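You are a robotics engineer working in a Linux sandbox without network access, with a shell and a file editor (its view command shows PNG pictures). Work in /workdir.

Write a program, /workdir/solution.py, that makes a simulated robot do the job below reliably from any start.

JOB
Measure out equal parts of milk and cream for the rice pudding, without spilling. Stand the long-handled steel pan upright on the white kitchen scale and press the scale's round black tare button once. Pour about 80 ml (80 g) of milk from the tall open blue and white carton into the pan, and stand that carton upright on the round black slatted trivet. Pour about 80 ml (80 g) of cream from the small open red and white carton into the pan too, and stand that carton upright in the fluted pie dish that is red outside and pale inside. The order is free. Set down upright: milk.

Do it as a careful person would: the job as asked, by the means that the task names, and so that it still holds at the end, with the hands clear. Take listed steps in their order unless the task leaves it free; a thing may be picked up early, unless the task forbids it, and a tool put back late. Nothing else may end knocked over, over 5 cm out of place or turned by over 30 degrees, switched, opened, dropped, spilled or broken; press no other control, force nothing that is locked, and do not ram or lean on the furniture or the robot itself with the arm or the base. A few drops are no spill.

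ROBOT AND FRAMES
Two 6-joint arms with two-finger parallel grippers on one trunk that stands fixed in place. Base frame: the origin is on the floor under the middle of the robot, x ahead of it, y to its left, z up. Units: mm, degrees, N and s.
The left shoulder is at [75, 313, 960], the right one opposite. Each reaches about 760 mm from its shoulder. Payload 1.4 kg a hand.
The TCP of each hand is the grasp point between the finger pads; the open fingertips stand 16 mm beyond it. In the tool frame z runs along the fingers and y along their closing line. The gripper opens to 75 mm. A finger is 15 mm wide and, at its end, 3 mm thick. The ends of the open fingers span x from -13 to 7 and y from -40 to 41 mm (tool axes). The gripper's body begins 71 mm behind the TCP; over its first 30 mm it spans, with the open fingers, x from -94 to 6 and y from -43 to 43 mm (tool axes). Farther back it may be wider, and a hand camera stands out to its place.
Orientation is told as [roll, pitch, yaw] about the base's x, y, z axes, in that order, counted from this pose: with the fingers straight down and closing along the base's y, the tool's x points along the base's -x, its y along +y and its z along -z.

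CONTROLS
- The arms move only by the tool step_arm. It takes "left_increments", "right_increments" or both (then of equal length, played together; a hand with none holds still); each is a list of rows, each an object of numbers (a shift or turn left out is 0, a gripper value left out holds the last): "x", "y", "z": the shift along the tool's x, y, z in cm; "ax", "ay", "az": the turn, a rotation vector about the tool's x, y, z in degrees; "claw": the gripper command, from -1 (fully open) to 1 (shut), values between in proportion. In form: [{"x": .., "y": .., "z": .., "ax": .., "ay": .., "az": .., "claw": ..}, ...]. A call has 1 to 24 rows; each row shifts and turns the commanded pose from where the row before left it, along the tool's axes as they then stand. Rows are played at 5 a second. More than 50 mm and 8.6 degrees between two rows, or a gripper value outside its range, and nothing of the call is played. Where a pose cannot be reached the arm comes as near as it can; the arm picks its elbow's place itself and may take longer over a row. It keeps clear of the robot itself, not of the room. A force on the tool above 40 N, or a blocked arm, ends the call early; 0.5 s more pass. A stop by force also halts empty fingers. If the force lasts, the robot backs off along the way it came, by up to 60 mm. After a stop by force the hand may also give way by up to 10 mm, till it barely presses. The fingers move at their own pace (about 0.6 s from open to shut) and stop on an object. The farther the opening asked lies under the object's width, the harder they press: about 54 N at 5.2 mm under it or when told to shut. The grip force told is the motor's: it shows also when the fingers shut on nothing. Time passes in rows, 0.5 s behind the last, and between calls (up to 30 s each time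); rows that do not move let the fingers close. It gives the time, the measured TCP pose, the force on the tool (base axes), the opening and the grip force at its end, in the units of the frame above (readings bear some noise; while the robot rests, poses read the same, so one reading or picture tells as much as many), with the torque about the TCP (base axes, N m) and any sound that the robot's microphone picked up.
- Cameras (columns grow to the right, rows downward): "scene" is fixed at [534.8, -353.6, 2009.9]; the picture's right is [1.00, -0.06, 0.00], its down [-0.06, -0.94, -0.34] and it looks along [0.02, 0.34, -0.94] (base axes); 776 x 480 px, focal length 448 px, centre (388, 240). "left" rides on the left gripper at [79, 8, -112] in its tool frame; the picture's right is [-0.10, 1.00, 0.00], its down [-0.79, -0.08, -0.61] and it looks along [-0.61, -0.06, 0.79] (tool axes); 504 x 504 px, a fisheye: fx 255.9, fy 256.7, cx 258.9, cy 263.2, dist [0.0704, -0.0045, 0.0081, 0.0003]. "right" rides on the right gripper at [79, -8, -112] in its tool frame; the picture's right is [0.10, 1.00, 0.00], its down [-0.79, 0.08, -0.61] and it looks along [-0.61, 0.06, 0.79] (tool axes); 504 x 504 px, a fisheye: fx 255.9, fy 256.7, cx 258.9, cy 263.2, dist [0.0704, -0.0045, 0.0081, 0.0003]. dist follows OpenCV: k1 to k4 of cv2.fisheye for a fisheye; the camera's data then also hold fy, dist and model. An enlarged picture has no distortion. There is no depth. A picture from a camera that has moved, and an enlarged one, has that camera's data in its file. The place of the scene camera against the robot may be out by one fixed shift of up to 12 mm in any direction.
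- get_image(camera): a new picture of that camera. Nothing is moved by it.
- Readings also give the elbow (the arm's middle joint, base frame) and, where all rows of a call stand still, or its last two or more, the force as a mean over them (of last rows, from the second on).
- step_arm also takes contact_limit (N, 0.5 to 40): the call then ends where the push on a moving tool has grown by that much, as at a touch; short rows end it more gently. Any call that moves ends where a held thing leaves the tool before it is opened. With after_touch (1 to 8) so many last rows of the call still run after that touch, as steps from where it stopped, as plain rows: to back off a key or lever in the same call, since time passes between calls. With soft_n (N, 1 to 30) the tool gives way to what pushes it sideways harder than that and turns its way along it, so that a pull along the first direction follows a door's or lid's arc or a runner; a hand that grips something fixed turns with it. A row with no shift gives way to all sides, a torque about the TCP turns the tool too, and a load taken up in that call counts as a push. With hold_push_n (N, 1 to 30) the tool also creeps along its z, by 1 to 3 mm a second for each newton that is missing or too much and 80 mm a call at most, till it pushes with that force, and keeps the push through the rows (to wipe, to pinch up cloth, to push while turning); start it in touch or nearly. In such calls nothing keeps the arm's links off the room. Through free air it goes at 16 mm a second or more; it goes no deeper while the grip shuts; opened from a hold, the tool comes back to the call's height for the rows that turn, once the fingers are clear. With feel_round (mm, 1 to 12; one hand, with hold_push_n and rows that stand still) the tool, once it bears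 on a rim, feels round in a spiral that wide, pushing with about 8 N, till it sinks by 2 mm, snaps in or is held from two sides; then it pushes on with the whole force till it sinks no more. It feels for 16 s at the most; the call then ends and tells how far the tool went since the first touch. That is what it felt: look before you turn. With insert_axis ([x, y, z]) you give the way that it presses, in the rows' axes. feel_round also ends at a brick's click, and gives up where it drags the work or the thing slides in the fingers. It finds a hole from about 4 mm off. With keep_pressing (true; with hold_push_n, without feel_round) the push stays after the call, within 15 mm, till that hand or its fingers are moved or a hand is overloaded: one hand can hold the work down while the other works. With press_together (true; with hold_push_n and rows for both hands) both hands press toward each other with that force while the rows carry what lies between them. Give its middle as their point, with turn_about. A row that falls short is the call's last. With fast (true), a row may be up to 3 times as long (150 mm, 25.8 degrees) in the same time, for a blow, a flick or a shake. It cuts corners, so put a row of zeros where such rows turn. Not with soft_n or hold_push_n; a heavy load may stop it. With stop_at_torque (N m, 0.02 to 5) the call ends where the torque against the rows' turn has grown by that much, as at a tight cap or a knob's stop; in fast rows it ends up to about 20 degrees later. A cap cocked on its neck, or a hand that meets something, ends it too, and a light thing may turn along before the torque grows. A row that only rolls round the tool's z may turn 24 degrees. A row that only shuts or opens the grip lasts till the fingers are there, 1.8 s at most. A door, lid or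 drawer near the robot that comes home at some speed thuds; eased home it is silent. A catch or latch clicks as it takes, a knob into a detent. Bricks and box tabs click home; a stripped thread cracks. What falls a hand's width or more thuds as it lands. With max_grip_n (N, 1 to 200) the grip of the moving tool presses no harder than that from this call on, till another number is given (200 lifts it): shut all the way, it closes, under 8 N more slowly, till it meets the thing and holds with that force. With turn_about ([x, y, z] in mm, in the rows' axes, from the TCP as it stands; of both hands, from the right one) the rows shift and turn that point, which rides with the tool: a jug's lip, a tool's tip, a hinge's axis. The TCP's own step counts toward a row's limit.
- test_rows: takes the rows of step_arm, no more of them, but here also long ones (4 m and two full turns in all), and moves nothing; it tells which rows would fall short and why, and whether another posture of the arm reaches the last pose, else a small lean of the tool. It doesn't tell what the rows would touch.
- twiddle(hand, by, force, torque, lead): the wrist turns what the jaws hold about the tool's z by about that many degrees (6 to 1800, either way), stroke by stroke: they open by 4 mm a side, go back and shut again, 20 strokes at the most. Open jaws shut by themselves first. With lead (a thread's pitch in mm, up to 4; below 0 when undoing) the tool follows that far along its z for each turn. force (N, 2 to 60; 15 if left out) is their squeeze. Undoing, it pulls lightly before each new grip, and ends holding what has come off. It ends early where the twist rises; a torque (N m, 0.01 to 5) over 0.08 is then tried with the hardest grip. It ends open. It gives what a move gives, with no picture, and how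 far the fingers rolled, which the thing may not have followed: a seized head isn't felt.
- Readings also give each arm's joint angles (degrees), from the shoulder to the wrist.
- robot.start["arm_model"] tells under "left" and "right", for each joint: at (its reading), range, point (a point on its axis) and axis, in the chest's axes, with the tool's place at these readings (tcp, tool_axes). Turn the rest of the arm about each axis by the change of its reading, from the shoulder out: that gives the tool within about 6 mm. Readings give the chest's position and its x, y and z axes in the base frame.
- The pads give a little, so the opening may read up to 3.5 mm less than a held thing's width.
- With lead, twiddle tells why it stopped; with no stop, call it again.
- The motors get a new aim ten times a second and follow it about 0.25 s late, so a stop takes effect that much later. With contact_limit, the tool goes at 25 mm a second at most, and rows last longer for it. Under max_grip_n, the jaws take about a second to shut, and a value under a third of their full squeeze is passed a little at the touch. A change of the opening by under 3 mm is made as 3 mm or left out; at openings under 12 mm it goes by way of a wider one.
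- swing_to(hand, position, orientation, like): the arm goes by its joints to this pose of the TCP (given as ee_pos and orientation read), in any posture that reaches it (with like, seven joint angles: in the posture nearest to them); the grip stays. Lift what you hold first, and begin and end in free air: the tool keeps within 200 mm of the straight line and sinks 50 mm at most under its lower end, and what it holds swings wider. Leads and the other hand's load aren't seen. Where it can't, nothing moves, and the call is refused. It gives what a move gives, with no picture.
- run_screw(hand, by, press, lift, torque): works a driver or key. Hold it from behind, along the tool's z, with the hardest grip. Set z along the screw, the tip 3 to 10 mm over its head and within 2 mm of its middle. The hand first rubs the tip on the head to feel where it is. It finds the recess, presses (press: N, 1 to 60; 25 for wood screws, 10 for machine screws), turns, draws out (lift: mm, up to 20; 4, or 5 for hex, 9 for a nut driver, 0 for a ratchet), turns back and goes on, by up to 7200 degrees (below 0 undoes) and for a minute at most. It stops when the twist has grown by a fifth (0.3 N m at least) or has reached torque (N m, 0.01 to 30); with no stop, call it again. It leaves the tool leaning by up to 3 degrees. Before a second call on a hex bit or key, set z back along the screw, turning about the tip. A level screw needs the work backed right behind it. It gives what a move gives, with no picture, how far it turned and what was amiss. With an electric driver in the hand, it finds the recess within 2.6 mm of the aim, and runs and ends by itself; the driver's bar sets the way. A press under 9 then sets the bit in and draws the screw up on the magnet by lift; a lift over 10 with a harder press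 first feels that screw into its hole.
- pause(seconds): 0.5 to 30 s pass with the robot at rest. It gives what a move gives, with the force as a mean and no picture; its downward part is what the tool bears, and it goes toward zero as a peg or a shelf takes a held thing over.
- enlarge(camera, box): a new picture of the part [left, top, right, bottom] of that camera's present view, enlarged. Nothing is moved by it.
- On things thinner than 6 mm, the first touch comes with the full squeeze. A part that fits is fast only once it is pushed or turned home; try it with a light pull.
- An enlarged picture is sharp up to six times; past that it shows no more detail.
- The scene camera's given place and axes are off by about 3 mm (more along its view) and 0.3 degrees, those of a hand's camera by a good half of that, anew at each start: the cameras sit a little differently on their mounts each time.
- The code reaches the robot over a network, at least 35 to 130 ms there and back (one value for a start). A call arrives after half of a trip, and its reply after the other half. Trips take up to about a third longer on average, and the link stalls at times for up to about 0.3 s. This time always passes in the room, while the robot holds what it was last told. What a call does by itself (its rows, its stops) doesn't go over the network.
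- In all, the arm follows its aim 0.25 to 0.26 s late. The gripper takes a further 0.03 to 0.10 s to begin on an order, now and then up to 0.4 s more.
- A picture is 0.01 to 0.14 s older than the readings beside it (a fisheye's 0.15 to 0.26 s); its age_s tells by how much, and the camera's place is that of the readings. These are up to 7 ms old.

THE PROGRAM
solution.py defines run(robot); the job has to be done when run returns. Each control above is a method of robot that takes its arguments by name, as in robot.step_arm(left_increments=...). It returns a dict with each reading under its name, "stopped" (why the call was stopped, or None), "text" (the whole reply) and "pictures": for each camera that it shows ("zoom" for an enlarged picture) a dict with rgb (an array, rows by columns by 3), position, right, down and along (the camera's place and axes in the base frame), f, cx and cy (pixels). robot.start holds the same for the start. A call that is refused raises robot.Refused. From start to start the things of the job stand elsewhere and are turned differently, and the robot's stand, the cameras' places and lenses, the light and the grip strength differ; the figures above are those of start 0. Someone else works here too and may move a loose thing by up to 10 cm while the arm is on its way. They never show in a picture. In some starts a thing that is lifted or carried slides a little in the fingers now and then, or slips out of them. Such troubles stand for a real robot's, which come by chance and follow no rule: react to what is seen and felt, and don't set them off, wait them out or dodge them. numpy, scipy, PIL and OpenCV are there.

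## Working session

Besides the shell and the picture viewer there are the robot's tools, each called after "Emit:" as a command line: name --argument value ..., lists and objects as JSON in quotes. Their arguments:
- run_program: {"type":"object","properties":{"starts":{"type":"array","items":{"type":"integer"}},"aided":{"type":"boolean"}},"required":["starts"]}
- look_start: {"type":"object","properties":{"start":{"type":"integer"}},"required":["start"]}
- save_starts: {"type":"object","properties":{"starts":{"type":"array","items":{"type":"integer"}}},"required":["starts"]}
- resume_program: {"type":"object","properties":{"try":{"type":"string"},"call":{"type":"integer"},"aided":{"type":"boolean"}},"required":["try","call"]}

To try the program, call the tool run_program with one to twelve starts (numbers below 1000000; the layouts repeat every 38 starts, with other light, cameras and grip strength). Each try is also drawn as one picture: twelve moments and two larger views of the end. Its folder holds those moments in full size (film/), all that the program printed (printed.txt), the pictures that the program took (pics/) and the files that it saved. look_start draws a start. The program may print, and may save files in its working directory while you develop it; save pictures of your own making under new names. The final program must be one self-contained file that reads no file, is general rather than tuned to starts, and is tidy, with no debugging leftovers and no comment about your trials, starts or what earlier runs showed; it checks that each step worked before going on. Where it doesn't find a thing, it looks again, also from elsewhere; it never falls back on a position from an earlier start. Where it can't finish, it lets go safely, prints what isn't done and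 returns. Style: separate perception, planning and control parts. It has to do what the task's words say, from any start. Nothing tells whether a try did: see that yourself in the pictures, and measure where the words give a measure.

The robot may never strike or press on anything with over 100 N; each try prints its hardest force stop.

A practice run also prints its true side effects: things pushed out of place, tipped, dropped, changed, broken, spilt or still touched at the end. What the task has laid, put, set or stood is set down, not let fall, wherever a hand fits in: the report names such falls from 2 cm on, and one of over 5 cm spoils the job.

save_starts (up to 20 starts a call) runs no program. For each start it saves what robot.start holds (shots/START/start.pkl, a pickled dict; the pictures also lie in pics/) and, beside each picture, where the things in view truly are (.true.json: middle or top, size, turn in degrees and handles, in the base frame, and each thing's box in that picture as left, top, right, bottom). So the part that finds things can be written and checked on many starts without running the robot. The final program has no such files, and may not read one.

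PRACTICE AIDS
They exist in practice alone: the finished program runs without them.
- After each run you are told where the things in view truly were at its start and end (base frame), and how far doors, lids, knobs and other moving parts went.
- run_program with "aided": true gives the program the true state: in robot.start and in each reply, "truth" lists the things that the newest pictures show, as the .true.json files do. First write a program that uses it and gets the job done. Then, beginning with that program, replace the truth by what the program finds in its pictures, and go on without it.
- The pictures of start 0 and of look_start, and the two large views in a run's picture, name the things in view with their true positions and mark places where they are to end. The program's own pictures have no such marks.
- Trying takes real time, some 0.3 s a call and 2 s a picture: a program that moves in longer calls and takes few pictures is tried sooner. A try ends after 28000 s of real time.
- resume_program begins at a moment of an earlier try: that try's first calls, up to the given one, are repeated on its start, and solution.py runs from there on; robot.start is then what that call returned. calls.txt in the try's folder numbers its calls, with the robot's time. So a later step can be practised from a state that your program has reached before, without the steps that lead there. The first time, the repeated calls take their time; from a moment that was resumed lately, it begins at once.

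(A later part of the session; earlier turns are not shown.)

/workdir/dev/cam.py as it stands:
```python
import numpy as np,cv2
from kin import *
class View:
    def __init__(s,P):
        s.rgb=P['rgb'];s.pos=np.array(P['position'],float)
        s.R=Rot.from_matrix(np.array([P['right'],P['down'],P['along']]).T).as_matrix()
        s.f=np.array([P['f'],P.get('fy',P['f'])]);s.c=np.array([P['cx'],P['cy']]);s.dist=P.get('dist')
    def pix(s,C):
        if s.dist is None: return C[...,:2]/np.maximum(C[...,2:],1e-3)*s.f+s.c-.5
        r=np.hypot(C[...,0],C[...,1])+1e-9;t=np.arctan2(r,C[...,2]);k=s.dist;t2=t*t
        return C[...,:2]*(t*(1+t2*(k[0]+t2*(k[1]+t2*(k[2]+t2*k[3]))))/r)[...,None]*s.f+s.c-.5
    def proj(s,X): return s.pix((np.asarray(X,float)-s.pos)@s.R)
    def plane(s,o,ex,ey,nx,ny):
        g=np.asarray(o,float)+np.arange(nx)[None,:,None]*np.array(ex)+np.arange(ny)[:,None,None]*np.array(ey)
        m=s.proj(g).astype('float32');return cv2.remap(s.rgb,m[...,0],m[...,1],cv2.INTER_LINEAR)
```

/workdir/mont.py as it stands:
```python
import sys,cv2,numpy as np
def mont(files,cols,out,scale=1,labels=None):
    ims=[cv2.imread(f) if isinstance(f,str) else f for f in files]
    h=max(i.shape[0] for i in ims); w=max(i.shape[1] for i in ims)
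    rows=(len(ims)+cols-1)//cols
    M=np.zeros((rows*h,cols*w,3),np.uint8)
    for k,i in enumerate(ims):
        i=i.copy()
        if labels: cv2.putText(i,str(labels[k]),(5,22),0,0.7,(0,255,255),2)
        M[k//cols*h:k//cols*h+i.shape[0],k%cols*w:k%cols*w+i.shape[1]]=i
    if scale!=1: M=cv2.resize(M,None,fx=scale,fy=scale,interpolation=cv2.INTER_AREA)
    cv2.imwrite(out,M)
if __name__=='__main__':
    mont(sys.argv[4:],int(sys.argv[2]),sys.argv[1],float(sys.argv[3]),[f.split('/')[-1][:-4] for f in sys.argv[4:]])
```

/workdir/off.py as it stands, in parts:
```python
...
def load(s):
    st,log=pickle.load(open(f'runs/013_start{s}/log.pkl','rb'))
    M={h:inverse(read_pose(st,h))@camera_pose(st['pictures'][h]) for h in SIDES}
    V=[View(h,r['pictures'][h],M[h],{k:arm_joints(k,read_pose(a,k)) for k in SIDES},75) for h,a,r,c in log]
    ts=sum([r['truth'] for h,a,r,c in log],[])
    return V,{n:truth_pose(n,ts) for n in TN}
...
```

```bash
cd /workdir && cat dev/mot3.py && cat off.py && ls . dev runs shots v
```

```text
from kin import *
import pickle
from cam import View
np.set_printoptions(precision=1,suppress=True,linewidth=200)
K=np.array([80,80,80,10,10,10.]);DB=np.array([.2,.7,.55,.35,.25,.3])
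DQ={'left':[.6,2.1,-2.4,1.8,.9,-2],'right':[-1.3,0,-.6,1.5,-1.7,2.4]}
class Arm:
    def __init__(s,robot,h,dq=None):
        s.r=robot;s.h=h;s.dq=np.array(dq if dq is not None else DQ[h]);s.last=robot.start;s.claw=-1
        s.cp,s.cR=s.read();s.aim=ik(h,s.cp,s.cR)+s.dq;s.bias=np.zeros(6);s.dir=np.zeros(6);s.force=np.zeros(3);s.com=np.zeros(3)
    def read(s): return np.array(s.last[s.h+'_ee_pos']),rpy(s.last[s.h+'_orientation'])
    def q(s): return ik(s.h,*s.read())+s.dq
    def true(s): return fk(s.h,s.q())
    def goal(s): return fk(s.h,s.aim)
    def sag(s,q):
        def pt(q):
            p,R=fk(s.h,q);return p+R@s.com
        J=np.array([(pt(q+e*.01)-pt(q))/np.radians(.01)/1000 for e in np.eye(6)])
        return np.degrees(J@s.force/K)
    def play(s,qs,**k):
        rows=[]
        for q in qs:
            assert q is not None and ok(q-s.dq,-1),q
            d=q-s.aim;s.dir=np.where(abs(d)>.03,np.sign(d),s.dir);s.aim=q
            p,R=fk(s.h,q-s.dq+s.bias+s.dir*DB-s.sag(q))
            n=int(max(np.linalg.norm(p-s.cp)/45,np.degrees(Rot.from_matrix(s.cR.T@R).magnitude())/8))+1
            for m in range(n,0,-1):
                d=s.cR.T@(p-s.cp)/m;a=Rot.from_matrix(s.cR.T@R).as_rotvec(degrees=True)/m
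                rows.append(dict(zip(('x','y','z','ax','ay','az','claw'),map(float,[*d/10,*a,s.claw]))));s.cp=s.cp+s.cR@d;s.cR=s.cR@Rot.from_rotvec(a,degrees=True).as_matrix()
        for i in range(0,len(rows),24):
            s.last=s.r.step_arm(**{s.h+'_increments':rows[i:i+24]},**k)
            if s.last['stopped']: print('STOP',s.last['text']);break
    def path(s,poses,**k): s.play([ik(s.h,np.array(p,float),R) for p,R in poses],**k)
    def to(s,p,R,mm=25,deg=5,**k):
        p0,R0=s.goal();p=np.array(p,float);v=Rot.from_matrix(R0.T@R).as_rotvec()
        n=int(max(np.linalg.norm(p-p0)/mm,np.degrees(np.linalg.norm(v))/deg))+1
        s.path([(p0+(p-p0)*t,R0@Rot.from_rotvec(v*t).as_matrix()) for t in np.arange(1,n+1)/n],**k)
    def jto(s,p,R,step=3.5):
        a,b=s.aim,ik(s.h,np.array(p,float),R);n=int(abs(a-b).max()/step)+1
        s.play([a+(b-a)*t for t in np.arange(1,n+1)/n])
    def trim(s,n=2,g=.9):
        for i in range(n):
            e=s.aim-s.q();big=abs(e)>.12;turn=big&(np.sign(e)!=s.dir)
            s.bias+=np.where(big,g*e,0);s.dir=np.where(big,np.sign(e),s.dir);s.play([s.aim]*2)
    def grip(s,c,n=4,**k): s.claw=c;s.play([s.aim]*n,**k)
    def say(s,tag,name=None):
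        p,R=s.true();g,G=s.goal();l=s.last;h=s.h;x=''
        if name:
            r=s.r.get_image(camera='scene');x=[(t['centre'],t['yaw'],t['tilt'],{k:v for k,v in t.items() if k not in('name','centre','size','yaw','tilt','foot_top_z','handles','box')}) for t in r['truth'] if t['name']==name]
        print(tag,l['time'],p,'err',p-g,'dq',s.q()-s.aim,'bias',s.bias,'F',l.get(h+'_mean force',l[h+'_wrist_force']),'gap',l[h+'_finger_gap'],l[h+'_grasp_force'],x)
    def zoom(s,X,r):
        P=s.r.start['pictures'][s.h] if 'pictures' in s.r.start and s.h in s.r.start['pictures'] else s.r.get_image(camera=s.h)['pictures'][s.h]
        v=View(P);p,R=s.true();sg=1 if s.h=='left' else -1
        v.pos=p+R@[79,8*sg,-111.5];v.R=R@np.array([[-.098*sg,.995,0],[-.787,-.078*sg,-.612],[-.609,-.06*sg,.791]]).T
        u=v.proj(X);r=r*256/np.linalg.norm(X-v.pos);return [int(x) for x in (u[0]-r,u[1]-r,u[0]+r,u[1]+r)]
from sol import *
import pickle,time,sys
from mont import mont
np.set_printoptions(precision=2,suppress=True,linewidth=200)
TN={'scale':'kitchen scale','pan':'milk pan','milk':'milk carton','cream':'heavy cream carton','dish':'pie dish','trivet':'trivet'}
def read_pose(r,h):
    T=shift(*r[h+'_ee_pos']);T[:3,:3]=Rotation.from_euler('xyz',r[h+'_orientation'],degrees=True).as_matrix()@np.diag([-1.,1,-1]);return T
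def truth_pose(n,ts):
    t=[t for t in ts if t['name']==TN[n]]
    if not t: return None
    t=t[0];z=t['foot_top_z'][0]
    if n=='pan': return shift(*t['centre'][:2],z)@turn('z',t['yaw'])@shift(-74.5,2.5,0)
    return shift(*t['centre'][:2],z)@turn('z',t['yaw']+(90 if n=='scale' else 0))
def load(s):
    st,log=pickle.load(open(f'runs/013_start{s}/log.pkl','rb'))
    M={h:inverse(read_pose(st,h))@camera_pose(st['pictures'][h]) for h in SIDES}
    V=[View(h,r['pictures'][h],M[h],{k:arm_joints(k,read_pose(a,k)) for k in SIDES},75) for h,a,r,c in log]
    ts=sum([r['truth'] for h,a,r,c in log],[])
    return V,{n:truth_pose(n,ts) for n in TN}
def draw(w,v,names,k=1,state=None):
    im=cv2.resize((255*(v.rgb[...,::-1]/255)**.7).astype('uint8'),None,fx=k,fy=k,interpolation=cv2.INTER_CUBIC)
    for n in names:
        p,_,sh=outline(MODELS[n].edges,w.seen(n,v,state),v)
        for u in (p[sh]+.5)*k-.5: cv2.circle(im,(int(round(u[0])),int(round(u[1]))),1 if k>1 else 0,(0,255,0),-1)
    return im
def errs(w,T,names):
    A=np.array([w.pose(n)[:2,3] for n in names]);B=np.array([T[n][:2,3] for n in names]);a,b=A-A.mean(0),B-B.mean(0)
    th=np.degrees(np.arctan2((b[:,0]*a[:,1]-b[:,1]*a[:,0]).sum(),(a*b).sum()));e=a-b@turn('z',th)[:2,:2].T
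    o=f'frame {A.mean(0)-B.mean(0)} {th:.1f} |'
    for n,x in zip(names,e):
        sy=MODELS[n].symmetry or 360;dy=(heading(w.pose(n)[:3,0])-heading(T[n][:3,0])-th+sy/2)%sy-sy/2
        o+=f' {n} {x[0]:.1f},{x[1]:.1f}'+(f',{dy:.1f}d' if MODELS[n].symmetry else '')
    return o
if __name__=='__main__':
  for s in sys.argv[1:]:
    V,T=load(s);w=World();t0=time.time();q=calibrate(w,V);t1=time.time()
    print(s,'inl %.2f'%q)
    o=''
    import sol
    for n in MODELS:
        p,sc=search(w,n,V,(600,0,900),(320,560));w.put(n,p)
        w.mean,w.covariance,ql=align(w,[n],V)
        ru=max([f[1] for f in sol.FOUND if length(f[0][:2,3]-p[:2,3])>30]+[0])
        o+=f' {n} {sc:.2f}/{ru:.2f} q{ql[n][1]:.2f}'
    print('  ',o,'t %.1f %.1f'%(t1-t0,time.time()-t1));print('  ',errs(w,T,[n for n in MODELS if T[n] is not None]))
    pickle.dump(w,open(f'v/w{s}.pkl','wb'))
.:
build.sh
crop.py
dev
dry.py
err1.py
feas.py
fr.py
k0.py
meas.py
mont.py
off.py
pics
runs
sfm0.py
sfm1.py
sfm2.py
shape.py
shots
sol.py
solution.py
src
start0
summ.py
v

dev:
__pycache__
cam.py
fake.py
fit0.py
kin.py
mod0.py
mot.py
mot2.py
mot3.py
survey0.py

runs:
003_start0
004_start13
004_start2
004_start7
004_start9
005_start0
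005_start13
006_start13
007_start13
008_start13
009_start13
010_start13
011_start13
012_start13
013_start0
013_start17
013_start25
013_start27
013_start29
013_start36
013_start4
013_start7

shots:
0
1
10
11
12
13
14
15
16
17
18
19
2
20
21
22
23
24
25
26
27
28
29
3
30
31
32
33
34
35
36
37
39
4
5
6
7
8
9

v:
a.png
b.png
ba0.pkl
ba13.pkl
c.png
edges.pkl
err0.pkl
err13.pkl
m0.png
m1.png
m2.png
o1.txt
strips.pkl
w0.pkl
w17.pkl
w25.pkl
w27.pkl
w29.pkl
w36.pkl
w4.pkl
w7.pkl
```

```bash
cd /workdir && cat dev/fake.py dry.py dev/survey0.py summ.py mont.py crop.py; ls runs/012_start13 runs/012_start13/film; cat runs/012_start13/printed.txt | head -80
```

```text
from kin import *
import pickle,copy
class Fake:
    def __init__(s,n):
        s.start=pickle.load(open(f'/workdir/shots/{n}/start.pkl','rb'));s.st={k:v for k,v in s.start.items() if k!='pictures'};s.t=0
        s.pose={h:(np.array(s.start[h+'_ee_pos']),rpy(s.start[h+'_orientation'])) for h in('left','right')}
    def step_arm(s,**k):
        for h in('left','right'):
            for r in k.get(h+'_increments',[]):
                p,R=s.pose[h];d=np.array([r[a] for a in'xyz'])*10;a=np.array([r[a] for a in('ax','ay','az')])
                assert np.linalg.norm(d)<=50 and np.linalg.norm(a)<=8.6,(d,a)
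                s.pose[h]=p,R=p+R@d,R@Rot.from_rotvec(a,degrees=True).as_matrix();s.t+=.2
                s.st[h+'_ee_pos']=p;s.st[h+'_orientation']=to_rpy(R);s.st[h+'_joint angles']=np.insert(ik(h,p,R),2,0)
        s.t+=.5;s.st['time']=round(s.t,1);return dict(s.st)
    def get_image(s,camera): return {'truth':[],'pictures':s.start['pictures'],'taken':0}
    def enlarge(s,camera,box): return {'truth':[],'pictures':{'zoom':s.start['pictures'][camera]},'taken':0}
    def pause(s,seconds): return dict(s.st)
import sys,runpy;sys.path.insert(0,'dev')
from fake import Fake
import io,contextlib
f=io.StringIO()
with contextlib.redirect_stdout(f): runpy.run_path('solution.py')['run'](Fake(int(sys.argv[1])))
print('ok',f.getvalue()[-200:])
import sys; sys.path.insert(0,'/workdir/dev')
from kin import *
import pickle
np.set_printoptions(precision=1,suppress=True,linewidth=200)
SURVEY=[(0,-18,76,80,0,0),(28,-18,76,80,-10,-25),(30,5,50,79,-25,15),(0,10,36,78,0,0),(-30,0,58,79,25,-15),(-28,-30,82,78,10,25),(0,-27,100,48,0,0)]
def joints(h,s):
    g=-1 if h=='left' else 1
    return np.array([g*s[0]+10,s[1],s[2],s[3],90-g*s[4],g*s[5]],float)
def run(robot):
    H=('left','right');st=robot.start
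    cur={h:(np.array(st[h+'_ee_pos']),rpy(st[h+'_orientation'])) for h in H}
    def play(P):
        rows={}
        for h in H:
            rows[h]=[]
            for p,R in P[h]:
                cp,cR=cur[h];d=cR.T@(p-cp);a=Rot.from_matrix(cR.T@R).as_rotvec(degrees=True)
                rows[h].append(dict(zip(('x','y','z','ax','ay','az'),map(float,[*d/10,*a]))));cur[h]=p,R
        for i in range(0,len(rows[h]),24): r=robot.step_arm(**{h+'_increments':rows[h][i:i+24] for h in H})
        return r
    def ease(n): return (1-np.cos(np.pi*np.arange(1,n+1)/n))/2
    play({h:[(cur[h][0]+UP*t*max(0,1025-cur[h][0][2]),cur[h][1]) for t in ease(7)] for h in H})
    q={h:ik(h,*cur[h]) for h in H};log=[];osc=[]
    for s in SURVEY:
        g={h:joints(h,s) for h in H};n=2
        while 1:
            P={h:[fk(h,q[h]+(g[h]-q[h])*t) for t in ease(n)] for h in H}
            if all(np.linalg.norm(a[0]-b[0])<45 and np.degrees(Rot.from_matrix(a[1].T@b[1]).magnitude())<8 for h in H for a,b in zip([cur[h]]+P[h],P[h])):break
            n+=1
        r0=play(P);q=g;r=play({h:[cur[h]] for h in H})
        osc.append([np.abs(np.array(r[h+'_joint angles'])-r0[h+'_joint angles']).max() for h in H])
        for h in H: log.append((h,r,robot.get_image(camera=h),cur[h]))
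    print(np.array(osc).T.ravel(),r['time'])
    pickle.dump((st,log),open('log.pkl','wb'))
import json,pickle,sys,glob,os
for s in sorted(int(x) for x in os.listdir('shots')):
    t=json.load(open(f'shots/{s}/pics/000_scene.true.json'))['things']
    d=pickle.load(open(f'shots/{s}/start.pkl','rb'))
    g={x['name']:x for x in t}
    out=[]
    for n in ['milk pan','kitchen scale','kitchen scale tare button','milk carton','trivet','heavy cream carton','pie dish']:
        if n in g:
            x=g[n]; out.append(f"{n.split()[-1][:4] if 'carton' not in n else n[:4]}:{[int(v) for v in x['centre']]} {int(x.get('yaw',0))}")
        else: out.append(n+' NONE')
    print(s,' '.join(out))
    print('     cam',d['pictures']['scene']['position'],d['pictures']['scene']['f'],d['pictures']['scene']['along'],'L',d['left_ee_pos'],'R',d['right_ee_pos'], [ (n,g[n]['size']) for n in ['milk pan','milk carton','heavy cream carton','kitchen scale','pie dish','trivet'] if n in g])
import sys,cv2,numpy as np
def mont(files,cols,out,scale=1,labels=None):
    ims=[cv2.imread(f) if isinstance(f,str) else f for f in files]
    h=max(i.shape[0] for i in ims); w=max(i.shape[1] for i in ims)
    rows=(len(ims)+cols-1)//cols
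    M=np.zeros((rows*h,cols*w,3),np.uint8)
    for k,i in enumerate(ims):
        i=i.copy()
        if labels: cv2.putText(i,str(labels[k]),(5,22),0,0.7,(0,255,255),2)
        M[k//cols*h:k//cols*h+i.shape[0],k%cols*w:k%cols*w+i.shape[1]]=i
    if scale!=1: M=cv2.resize(M,None,fx=scale,fy=scale,interpolation=cv2.INTER_AREA)
    cv2.imwrite(out,M)
if __name__=='__main__':
    mont(sys.argv[4:],int(sys.argv[2]),sys.argv[1],float(sys.argv[3]),[f.split('/')[-1][:-4] for f in sys.argv[4:]])
from off import *
def crop(w,v,n,size=330,names=None):
    p,_,sh=outline(MODELS[n].edges,w.seen(n,v),v)
    if sh.sum()<8: return None
    c=(p.min(0)+p.max(0))/2;k=size/(np.ptp(p,axis=0).max()+16)
    im=cv2.warpAffine((255*(v.rgb[...,::-1]/255)**.6).astype('uint8'),np.array([[k,0,size/2-k*c[0]],[0,k,size/2-k*c[1]]]),(size,size),flags=cv2.INTER_CUBIC)
    for u in (p[sh]-c)*k+size/2: cv2.circle(im,(int(round(u[0])),int(round(u[1]))),1,(0,255,0),-1)
    return im[::-1,::-1].copy()
if __name__=='__main__':
    s=sys.argv[1];V,T=load(s);w=pickle.load(open(f'v/w{s}.pkl','rb'));ims=[]
    for n,ids in dict(scale=[6,7,5,0],pan=[6,4,0,8],dish=[7,5,1,6],milk=[6,7],cream=[7,1],trivet=[6,4,8,12]).items():
        for i in ids:
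            im=crop(w,V[i],n);ims.append(im if im is not None else np.zeros((330,330,3),'uint8'))
    mont(ims,5,'v/a.png')
runs/012_start13:
calls.txt
film
film.png
log.pkl
pics
printed.txt
solution.py

runs/012_start13/film:
00_99s.png
01_106s.png
02_112s.png
03_119s.png
04_131s.png
05_135s.png
06_151s.png
07_159s.png
08_167s.png
09_176s.png
10_186s.png
11_195s.png
lift 120.6 [ 623.6  135.  1064.8] err [ 1.3 -0.8 -0.2] dq [-0.   0.2 -0.2 -0.3 -0.1 -0.2] bias [-0.2  0.2 -0.1 -0.3 -0.  -0.2] F [-0.21, 0.0, -4.58] gap 66.3 56.1 
84 134.5 [ 619.1  112.6 1049.3] err [-0.6 -2.   0.7] dq [ 0.2 -0.1  0.   0.  -0.2  0.1] bias [-0.2  0.1 -0.  -0.4 -0.1  0. ] F [-1.2, 1.4, 0.0] gap 66.3 56.1 [([623.0, 121.0, 1052.0], -99.0, 83, {})]
```

View /workdir/start0/pics/000_scene.png

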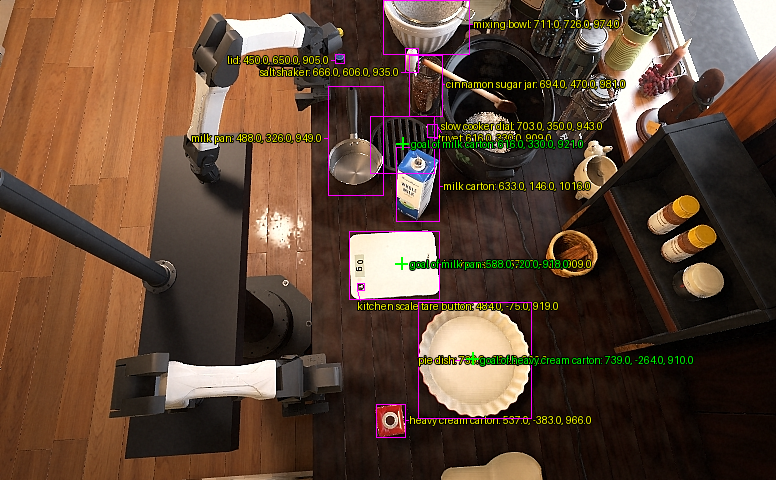

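```bash
cd /workdir && cat runs/012_start13/solution.py; cat runs/009_start13/solution.py; python summ.py | grep -v cam
```

```text
import sys; sys.path.insert(0,'/workdir/dev')
from mot3 import *
def run(robot):
    Z=[]
    if 'left_ee_pos' not in robot.start: robot.start=robot.pause(seconds=.5)
    L=Arm(robot,'left');R=Arm(robot,'right');N='milk carton'
    R.jto([368,-118,1104],tool(40,55));box=R.zoom(np.array([484,-20,918.]),45)
    def shot(tag):
        z=robot.enlarge(camera='right',box=box);Z.append((tag,0,z['pictures']['zoom'],L.true(),L.last['time'],[t for t in z['truth'] if t['name'] in(N,'milk pan')]))
    g=np.array([-3,0,115.]);Tg=tool(0,15)
    def G(c,Rc): return np.array(c)+Rc@g,Rc@Tg
    c=np.array([625,137,900.]);Rc=rz(24)
    L.jto(*G(c+Rc@[-110,0,70],Rc));L.to(*G(c+Rc@[-110,0,0],Rc));L.trim(2)
    L.to(*G(c+Rc@[-62,0,0],Rc),10);L.trim(2)
    L.to(*G(c,Rc),6)
    L.grip(1,4)
    L.force=np.array([0,0,-2.]);L.com=Tg.T@[3,0,-40];L.to(*G(c+[0,0,50],Rc),8);L.grip(1,3);L.say('lift');L.trim(3)
    def P(th):
        Rc=rz(-15)@rx(th);lip=np.array([588,-15,0.])+rz(-15)@[0,15+max(0,30-th)*3,0]
        lip[2]=max(1045,945+233*np.cos(np.radians(th))+23*np.sin(np.radians(th)),1075-(th-60))
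        return G(lip-Rc@[0,-10,233],Rc)
    L.to(*P(0),15);L.path([P(t) for t in range(3,85,3)]);L.trim(2);L.say('84',N);shot(84)
    for th in range(85,112,1):
        L.path([P(th)]);shot(th)
        L.last=robot.pause(seconds=.5);shot(th+.1)
        if th in(96,100,104): robot.enlarge(camera='scene',box=[290,200,440,300]);robot.get_image(camera='right');robot.get_image(camera='left')
    L.path([P(t) for t in range(108,70,-4)]);shot(0);robot.pause(seconds=2);shot(0)
    pickle.dump(Z,open('log.pkl','wb'))
import sys; sys.path.insert(0,'/workdir/dev')
from mot2 import *
from cam import View
def disp(robot,cam,r=14):
    v=View(robot.start['pictures'][cam]);u=v.proj([484,-20,918])+[-5,-4]
    z=robot.enlarge(camera=cam,box=[int(u[0]-3*r),int(u[1]-2*r),int(u[0]+3*r),int(u[1]+2*r)]);return z
def run(robot):
    log=[];Z=[];FR=[]
    L=CArm(robot,'left',log,DQ['left']);R=CArm(robot,'right',log,DQ['right'])
    for A in (L,R): A.to(A.tp+[0,0,110],A.tR)
    L.jto([330,300,1150],tool(0,55));R.jto([330,-330,1150],tool(10,55))
    R.jto([600,-330,1150],tool(10,25))
    for b in [0,.3,.6,.9,1.2,1.5,1.8,1.5,1.2,.9,.6,.3,0,-.3,-.6,-.9,-1.2,-1.5,0]:
        R.bias=np.array([1,1,-1,1,1,1.])*b;R.path([(R.tp,R.tR)]*2);FR.append((ik('right',R.p,R.R),ik('right',*R.meas())))
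    R.jto([330,-330,1150],tool(10,55))
    c=np.array([480,249,900.]);N='milk pan'
    def G(c,a): return np.array(c)+rz(a)@[0,-63,61],rz(a)@rx(10)@tool(0,27)
    p,T=G(c,25);L.claw=.1
    L.jto(p+[0,0,80],T);L.to(p+[0,0,35],T);L.trim();L.to(p,T,10);L.trim(1);L.grip(1,6);b0=L.bias.copy();L.say('grip',N)
    L.to(*G(c+[0,0,90],25),10);L.trim(4);L.say('lift',N);print('bias',L.bias,b0,L.q())
    L.to(*G([330,180,1000],0));L.to(*G([320,60,1000],-65));L.to(*G([380,-20,1000],-65));L.to(*G([588,-20,960],-65));L.trim(3);L.say('over',N);print('bias',L.bias,L.q())
    robot.get_image(camera='left')
    L.to(*G([588,-20,912],-65),5);L.say('down',N);Z.append(('down',disp(robot,'scene')))
    for k in range(5): L.bias*=(4-k)/(5-k);L.grip(1,1)
    L.say('relax',N);Z.append(('relax',disp(robot,'scene')))
    L.grip(.3);L.to(*G([588,-20,1000],-65));L.say('off',N);Z.append(('off',disp(robot,'scene')))
    L.to([400,100,1100],tool(-35,45));L.jto([330,250,1150],tool(-20,55))
    T=tool(25,55);b=np.array([484,-75,921.])-T@[4,0,16]
    R.claw=1;R.jto([400,-150,1100],T);R.to(b+[0,0,30],T);R.trim(3);R.say('button');robot.get_image(camera='right')
    R.to(b+[0,0,3],T,5);R.trim(2)
    q=ik('right',b,T);J=np.array([(fk('right',q+np.eye(6)[j]*.01)[0]-b)/np.radians(.01)/1000 for j in range(6)]).T
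    u=np.degrees(J.T@[0,0,-1]/[80,80,80,10,10,10]);b0=R.bias.copy();R.tp=b
    for F in (1,2,3,4,5,6,3,0):
        R.bias=b0+u*F;R.grip(1,2);R.say('press%d'%F);z=disp(robot,'scene');Z.append(('press',z));print([t['now'] for t in z['truth'] if 'button' in t['name']],R.last.get('sound'))
    R.to(b+[0,0,60],T);R.say('up');Z.append(('up',disp(robot,'scene')))
    R.claw=-1;R.jto([380,-140,1120],tool(35,55))
    pickle.dump((log,Z,FR),open('log.pkl','wb'))
0 pan:[488, 326, 949] 90 scal:[570, -20, 909] -90 butt:[484, -75, 919] 0 milk:[633, 146, 1016] -35 triv:[616, 330, 909] -90 heav:[537, -383, 966] 95 dish:[739, -264, 922] -93
1 pan:[483, 325, 949] 90 scal:[570, -20, 909] -90 butt:[484, -75, 919] 0 milk:[615, 172, 1016] 162 triv:[615, 330, 909] -90 heav:[436, -201, 966] 108 dish:[696, -294, 922] -103
2 pan:[483, 325, 949] 90 scal:[570, -20, 909] -90 butt:[484, -75, 919] 0 milk:[625, 149, 1016] 65 triv:[615, 330, 909] -90 heav:[487, -363, 966] -158 dish:[717, -275, 922] 97
3 pan:[433, 275, 949] 90 scal:[520, -70, 909] -90 butt:[434, -125, 919] 0 milk:[573, 73, 1016] -71 triv:[565, 280, 909] -90 heav:[392, -242, 966] 20 dish:[690, -330, 922] 172
4 pan:[483, 125, 949] 90 scal:[570, -220, 909] -90 butt:[484, -275, 919] 0 milk:[621, -64, 1016] 13 triv:[615, 130, 909] -90 heav:[460, -391, 966] 166 dish:[735, -462, 922] 86
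5 pan:[483, 325, 949] 90 scal:[570, -20, 909] -90 butt:[484, -75, 919] 0 milk:[558, 122, 1016] 12 triv:[615, 330, 909] -90 heav:[449, -188, 966] 74 dish:[740, -297, 922] 104
6 pan:[483, 325, 949] 90 scal:[570, -20, 909] -90 butt:[484, -75, 919] 0 milk:[624, 149, 1016] 174 triv:[615, 330, 909] -90 heav:[508, -231, 966] 3 dish:[710, -282, 922] -165
7 pan:[532, 365, 949] 88 scal:[670, -20, 909] -90 butt:[584, -75, 919] 0 milk:[628, 127, 1016] -157 triv:[715, 330, 909] -90 heav:[525, -182, 966] -172 dish:[740, -309, 922] -87
8 pan:[483, 325, 949] 90 scal:[570, -20, 909] -90 butt:[484, -75, 919] 0 milk:[655, 164, 1016] -89 triv:[615, 330, 909] -90 heav:[498, -328, 966] -159 dish:[746, -300, 922] 84
9 pan:[483, 325, 949] 90 scal:[570, -20, 909] -90 butt:[484, -75, 919] 0 milk:[646, 140, 1016] -172 triv:[615, 330, 909] -90 heav:[472, -341, 966] -95 dish:[746, -279, 922] 84
10 pan:[483, 325, 949] 90 scal:[570, -20, 909] -90 butt:[484, -75, 919] 0 milk:[639, 130, 1016] -126 triv:[615, 330, 909] -90 heav:[489, -367, 966] -163 dish:[694, -288, 922] -2
11 pan:[483, 225, 949] 90 scal:[570, -120, 909] -90 butt:[484, -175, 919] 0 milk:[622, 78, 1016] -119 triv:[615, 230, 909] -90 heav:[464, -336, 966] 75 dish:[737, -377, 922] -86
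12 pan:[483, 325, 949] 90 scal:[570, -20, 909] -90 butt:[484, -75, 919] 0 milk:[618, 169, 1016] -155 triv:[615, 330, 909] -90 heav:[511, -262, 966] -68 dish:[750, -289, 922] 179
13 pan:[483, 325, 949] 90 scal:[570, -20, 909] -90 butt:[484, -75, 919] 0 milk:[625, 137, 1016] -66 triv:[615, 330, 909] -90 heav:[526, -268, 966] -119 dish:[735, -296, 922] -95
14 pan:[433, 275, 949] 90 scal:[520, -70, 909] -90 butt:[434, -125, 919] 0 milk:[587, 117, 1016] 153 triv:[565, 280, 909] -90 heav:[451, -249, 966] -128 dish:[660, -320, 922] 167
15 pan:[483, 225, 949] 90 scal:[570, -120, 909] -90 butt:[484, -175, 919] 0 milk:[620, 82, 1016] -159 triv:[615, 230, 909] -90 heav:[539, -315, 966] -92 dish:[731, -354, 922] 87
16 pan:[483, 375, 949] 90 kitchen scale NONE butt:[484, -25, 919] 0 milk:[629, 226, 1016] 71 triv:[615, 380, 909] -90 heav:[420, -229, 966] 163 dish:[671, -202, 922] 3
17 pan:[483, 325, 949] 90 scal:[570, -20, 909] -90 butt:[484, -75, 919] 0 milk:[613, 120, 1016] 0 triv:[615, 330, 909] -90 heav:[390, -205, 966] 139 dish:[750, -292, 922] -175
18 pan:[483, 325, 949] 90 scal:[570, -20, 909] -90 butt:[484, -75, 919] 0 milk:[631, 135, 1016] 17 triv:[615, 330, 909] -90 heav:[491, -357, 966] 129 dish:[716, -274, 922] -169
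19 pan:[483, 325, 949] 90 scal:[570, -20, 909] -90 butt:[484, -75, 919] 0 milk:[627, 157, 1016] -24 triv:[615, 330, 909] -90 heav:[521, -299, 966] -33 dish:[737, -254, 922] -92
20 pan:[483, 225, 949] 90 scal:[570, -120, 909] -90 butt:[484, -175, 919] 0 milk:[628, 38, 1016] -13 triv:[615, 230, 909] -90 heav:[496, -290, 966] 24 dish:[688, -351, 922] -180
21 pan:[483, 325, 949] 90 scal:[570, -20, 909] -90 butt:[484, -75, 919] 0 milk:[627, 175, 1016] -70 triv:[615, 330, 909] -90 heav:[515, -384, 966] 101 dish:[699, -319, 922] 176
22 pan:[483, 325, 949] 90 scal:[570, -20, 909] -90 butt:[484, -75, 919] 0 milk:[632, 161, 1016] -113 triv:[615, 330, 909] -90 heav:[526, -378, 966] -147 dish:[709, -259, 922] 178
23 pan:[483, 325, 949] 90 scal:[570, -20, 909] -90 butt:[484, -75, 919] 0 milk:[623, 117, 1016] 10 triv:[615, 330, 909] -90 heav:[514, -328, 966] -75 dish:[710, -310, 922] -90
24 pan:[483, 325, 949] 90 scal:[570, -20, 909] -90 butt:[484, -75, 919] 0 milk:[654, 140, 1016] 100 triv:[615, 330, 909] -90 heav:[464, -298, 966] 130 dish:[732, -324, 922] -1
25 pan:[583, 325, 949] 90 scal:[670, -20, 909] -90 butt:[584, -75, 919] 0 milk:[738, 153, 1016] -102 triv:[715, 330, 909] -90 heav:[574, -173, 966] -107 dish:[833, -305, 922] 78
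26 pan:[485, 375, 949] 90 scal:[570, 30, 909] -90 butt:[484, -25, 919] 0 milk:[644, 196, 1016] -20 triv:[615, 380, 909] -90 heav:[384, -138, 966] 78 dish:[740, -243, 922] 93
27 pan:[362, 325, 949] 90 scal:[520, -20, 909] -90 butt:[434, -75, 919] 0 milk:[499, 179, 1016] -171 triv:[565, 330, 909] -90 heav:[413, -225, 966] -26 dish:[637, -312, 922] 0
28 pan:[483, 325, 949] 90 scal:[570, -20, 909] -90 butt:[484, -75, 919] 0 milk:[616, 178, 1016] -89 triv:[615, 330, 909] -90 heav:[496, -362, 966] -111 dish:[702, -292, 922] 0
29 pan:[424, 227, 949] 85 scal:[570, -70, 909] -90 butt:[484, -125, 919] 0 milk:[603, 117, 1016] 175 triv:[615, 280, 909] -90 heav:[407, -275, 966] 145 dish:[655, -340, 922] 178
30 pan:[583, 325, 949] 90 scal:[670, -20, 909] -90 butt:[584, -75, 919] 0 milk:[706, 186, 1016] 86 triv:[715, 330, 909] -90 heav:[519, -202, 966] 52 dish:[792, -293, 922] 17
31 pan:[433, 275, 949] 90 scal:[520, -70, 909] -90 butt:[434, -125, 919] 0 milk:[521, 68, 1016] -89 triv:[565, 280, 909] -90 heav:[443, -246, 966] 30 dish:[659, -322, 922] -3
32 pan:[483, 325, 949] 90 scal:[570, -20, 909] -90 butt:[484, -75, 919] 0 milk:[627, 179, 1016] -22 triv:[615, 330, 909] -90 heav:[502, -276, 966] 54 dish:[717, -291, 922] -89
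33 pan:[483, 325, 949] 90 scal:[570, -20, 909] -90 butt:[484, -75, 919] 0 milk:[649, 149, 1016] 177 triv:[615, 330, 909] -90 heav:[492, -290, 966] -93 dish:[709, -264, 922] 90
34 pan:[483, 325, 949] 90 scal:[570, -20, 909] -90 butt:[484, -75, 919] 0 milk:[626, 169, 1016] 168 triv:[615, 330, 909] -90 heav:[456, -228, 966] -44 dish:[726, -255, 922] 93
35 pan:[483, 325, 949] 90 scal:[570, -20, 909] -90 butt:[484, -75, 919] 0 milk:[584, 124, 1016] 93 triv:[615, 330, 909] -90 heav:[510, -178, 966] -2 dish:[734, -298, 922] 84
36 pan:[433, 325, 949] 90 kitchen scale NONE butt:[434, -75, 919] 0 milk:[595, 164, 1016] -168 triv:[565, 330, 909] -90 heav:[336, -190, 966] 14 dish:[693, -297, 922] -178
37 pan:[483, 225, 949] 90 scal:[570, -120, 909] -90 butt:[484, -175, 919] 0 milk:[628, 27, 1016] 25 triv:[615, 230, 909] -90 heav:[485, -358, 966] 148 dish:[685, -401, 922] 169
39 pan:[483, 325, 949] 90 scal:[570, -20, 909] -90 butt:[484, -75, 919] 0 milk:[615, 172, 1016] 162 triv:[615, 330, 909] -90 heav:[436, -201, 966] 108 dish:[696, -294, 922] -103
```

View /workdir/runs/012_start13/film.png

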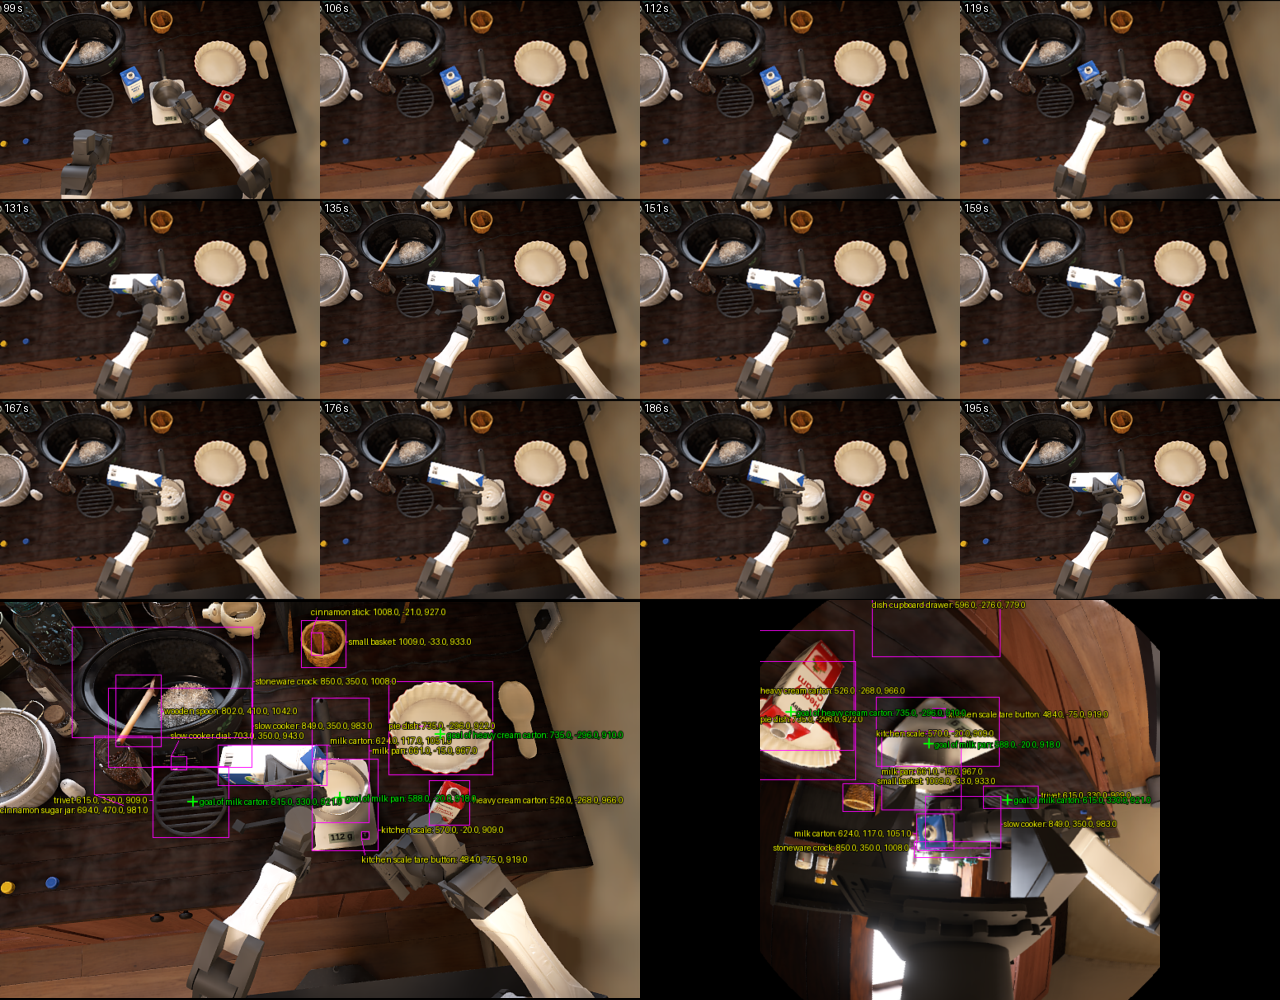

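```bash
cd /workdir && find / \( -name "*.ttf" -o -name "*.otf" \) 2>/dev/null | head -20
cat > ocr0.py <<'E'
import pickle,numpy as np,cv2
from mont import mont
S=pickle.load(open('v/strips.pkl','rb'));vals=[0]*28+[3,5,7,9,18,27,34,38,44,48,55,59,64,68,72,75,79,81,86,88,91,93,97,98,100,101,103,112,112]
print(len(S),S[0].shape)
def ink(s):
    g=cv2.resize(s,None,fx=.5,fy=.5,interpolation=cv2.INTER_AREA).astype('float32').mean(2);g=cv2.GaussianBlur(g,(0,0),1)
    c=cv2.morphologyEx(g,cv2.MORPH_CLOSE,np.ones((21,21)));return 1-g/c
ims=[]
for s,v in list(zip(S,vals))[27:]:
    i=ink(s);ims.append(cv2.cvtColor((255*np.clip(i/.8,0,1)).astype('uint8'),cv2.COLOR_GRAY2BGR))
mont(ims,5,'v/a.png',.8)
E
python ocr0.py
```

```text
57 (320, 640, 3)
```

View /workdir/v/a.png

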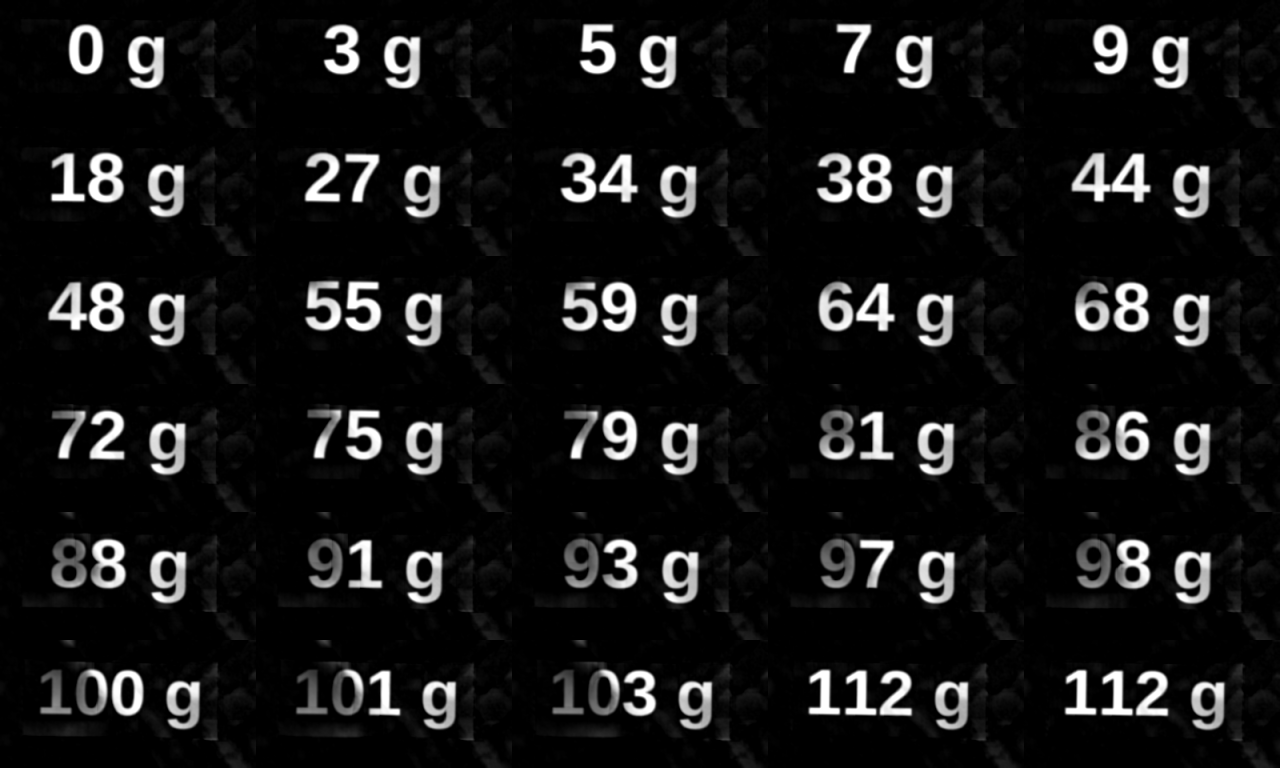

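```bash
cd /workdir && cat > ocr1.py <<'E'
import pickle,numpy as np,cv2
S=pickle.load(open('v/strips.pkl','rb'));vals=[0]*28+[3,5,7,9,18,27,34,38,44,48,55,59,64,68,72,75,79,81,86,88,91,93,97,98,100,101,103,112,112]
def ink(s):
    g=s.astype('float32').mean(2);g=cv2.GaussianBlur(g,(0,0),1.5)
    c=cv2.morphologyEx(g,cv2.MORPH_CLOSE,np.ones((41,41)));i=1-g/c
    return cv2.warpAffine(i,cv2.getRotationMatrix2D((320,130),1.0,1),(640,320))
I={v:ink(s) for s,v in zip(S,vals)}
def comps(i):
    n,l,st,c=cv2.connectedComponentsWithStats((i>.42).astype('uint8'));return sorted([tuple(s[:4]) for s in st[1:] if s[4]>1500])
for v in (0,3,18,27,34,44,55,64,112): print(v,[tuple(int(x) for x in c) for c in comps(I[v])])
adv=97.5;cell=adv/10
def cut(i,x0,y0,w):
    k=10;M=np.array([[cell/k,0,x0],[0,cell/k,y0]]);o=cv2.warpAffine(i,M,(w*k,18*k),flags=cv2.WARP_INVERSE_MAP|cv2.INTER_LINEAR)
    o=np.clip((o-.08)/(np.percentile(o,92)-.08),0,1);return cv2.resize(o,(w,18),interpolation=cv2.INTER_AREA)
G=[]
for d,(v,k) in enumerate([(0,0),(18,1),(27,1),(3,0),(34,0),(5,0),(64,1),(7,0),(18,0),(9,0)]):
    g=comps(I[v])[-1];gx=g[0]+g[2]/2;gy=g[1]+g[3]
    G.append(cut(I[v],gx-cell*(20.5+10*k),gy-17.2*cell,10))
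g=comps(I[18])[-1];G.append(cut(I[18],g[0]+g[2]/2-5.5*cell,g[1]+g[3]-17.2*cell,11))
A=np.hstack(G)
for r in A: print('|'+''.join(' .+#'[int(round(x*3))] for x in r)+'|')
pickle.dump(A,open('v/font.pkl','wb'))
E
python ocr1.py
```

```text
0 [(173, 64, 84, 123), (321, 91, 88, 129)]
3 [(171, 64, 87, 123), (321, 91, 88, 129)]
18 [(130, 67, 82, 119), (222, 64, 87, 123), (371, 90, 88, 130)]
27 [(124, 66, 86, 120), (223, 67, 83, 119), (371, 92, 88, 130)]
34 [(124, 66, 87, 122), (219, 67, 95, 119), (372, 93, 88, 129)]
44 [(121, 66, 96, 120), (220, 65, 96, 121), (374, 92, 88, 130)]
55 [(125, 66, 88, 122), (224, 66, 88, 122), (374, 92, 89, 131)]
64 [(128, 69, 85, 121), (222, 69, 94, 119), (374, 94, 88, 130)]
112 [(104, 79, 77, 110), (196, 79, 76, 110), (281, 78, 80, 111), (420, 103, 80, 118)]
|                                                                                                               |
|   .++.       ...     .++++.    ..+++.       .++.  .+++++++    ..++.  .++++++++.  .++++.     .++.              |
|  +####+    .++#+    .+++###.  .##+##+.     .###.  +#++++++   .++++#. .########. .######+  .+++##+.            |
| +#+. +#+  .+++#+    +++  +##  +#+  +#+     +###.  +#.       .++. +#+       .#+  +#+  +##  +#+ .+#+            |
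| +#.  .#+  +. +#+    ++.  .##. ++.  .##    .#.##.  +#.       +#.            ##.  ##.  .##..##.  .##   .###+.#+ |
| ##.   ##.    +#+         .##       .#+   .#+ ##.  +#..++.   ##. ..        +#+   +#+  .#+ .##.   ##. .##+++### |
| ##.   ##.    +#+        .##+     ++##.   +#. ##.  #######+ .##+###+.     .##.   .+#++#+.  ##.  .##. +##   +## |
|.##.   ##.    +#+       .##+     .###.   +#.  ##.  ##+..+##..###+.+##     +#+     +####+.  +##..###. +#+   .## |
| ##.   ##.    +#+      +##+       ..+#+ .#+   ##.        ##..##.  .##.   .##.    +#+  .##.  +###+##. ##.   .++ |
| ##.   ##.    +#+     +##.           ##.+##+++##++       ##+ ##.   ##.   +#+    .##.   +#.   ... ##. +#+   .++ |
| +#+  .##     +#+    .##.     .++.   ##.+########+.++    ##. ##+   ##.   ##+    .##.   +#+  .   .##  +#+   +++ |
| .##..+#+     +##..  ###...... ##+..+##.      +#.  ##+..+##  .##..+##   .##.     ##+  .+#. +#+..##+  .##...+++ |
|  +#####   +#######+.########. .######+       ##.  .######.   +#####.   .##.     .######+  .#####+    +###+.++ |
|   .+++    .+++++++. .........  .++++.        ..    .+++.      .+++.    .+.       .++++.    .+++.      ... .++ |
|                                                                                                     ..+   +++ |
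|                                                                                                     .##+.+++. |
|                                                                                                      .####+.  |
|                                                                                                         .     |
```

```bash
cd /workdir && sed -i 's/    o=np.clip((o-.08).*/    o=np.clip((o-.2)\/.3,0,1);return cv2.resize(o,(w,18),interpolation=cv2.INTER_AREA)/' ocr1.py && python ocr1.py | tail -18
```

```text
|                                                                                                               |
|   ++++.      .+.     .+##+.    .++++.       .++.  +######+    .+++.  .########.  .+##+.    .++++.             |
|  ######.   .###+    .######+  .######+     .###.  #######+   .+####. .########. .######+  .######.            |
| +##..##+  +####+    ##+  +##  ###..###     ####.  ##+       .##. +##  ..   +##  ##+  +##. ###..##+            |
| ##+  .##  ++ +#+    ++.  .##. ++.  .##.   +#+##.  ##+       ##.            ##.  ##+  .##..##.  .##.  .###+.## |
| ##.  .##.    +#+         +##       +##   .## ##.  ##++++.   ##. ..        +#+   ##+  +## .##.  .##. .###+#### |
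|.##.  .##.    +#+        .##+    .++##.   ##. ##.  #######+ .##+####.     .##.   .###+##. .##+  .##. +##   ### |
|.##.   ##.    +#+       +##+     .###+   +#+  ##.  ###..###..###++###     ##+     +#####.  ###++###+ ##+   +## |
|.##.   ##.    +##      +##+       .+### .##   ##.  ..   .##+.##+  .##.   .##.    ##+  +##. .####+##. ##+   .## |
| ##.  .##.    +##     +##+          .##++##+++###+       ##+.##.   ##.   +##    .##.   ##+   ... ##. ##+   .## |
| ##+  .##     +##    +##.     .+#.   ##++#########.++.  .##+ ##+   ##.   ##+    .##.   ##+  .   .##  ###   +## |
| +##..##+   ..+##.. .###+++++..###..+##.      ##. .###..###. +##..+##   .##.     ##+  +##. ###..##+  +##+.+### |
|  ######.  +#######+.########. +######+       ##.  +######.   +#####.   .##.     .######+  .######    +####+## |
|   ++++.   ++++++++. ++++++++.  .++++.        .+.   .++++.     .+++.    .++       .++++.    .++++      ... .## |
|                                                                                                     .++   +## |
|                                                                                                     .##+.+##. |
|                                                                                                      .#####.  |
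|                                                                                                        ..     |
```

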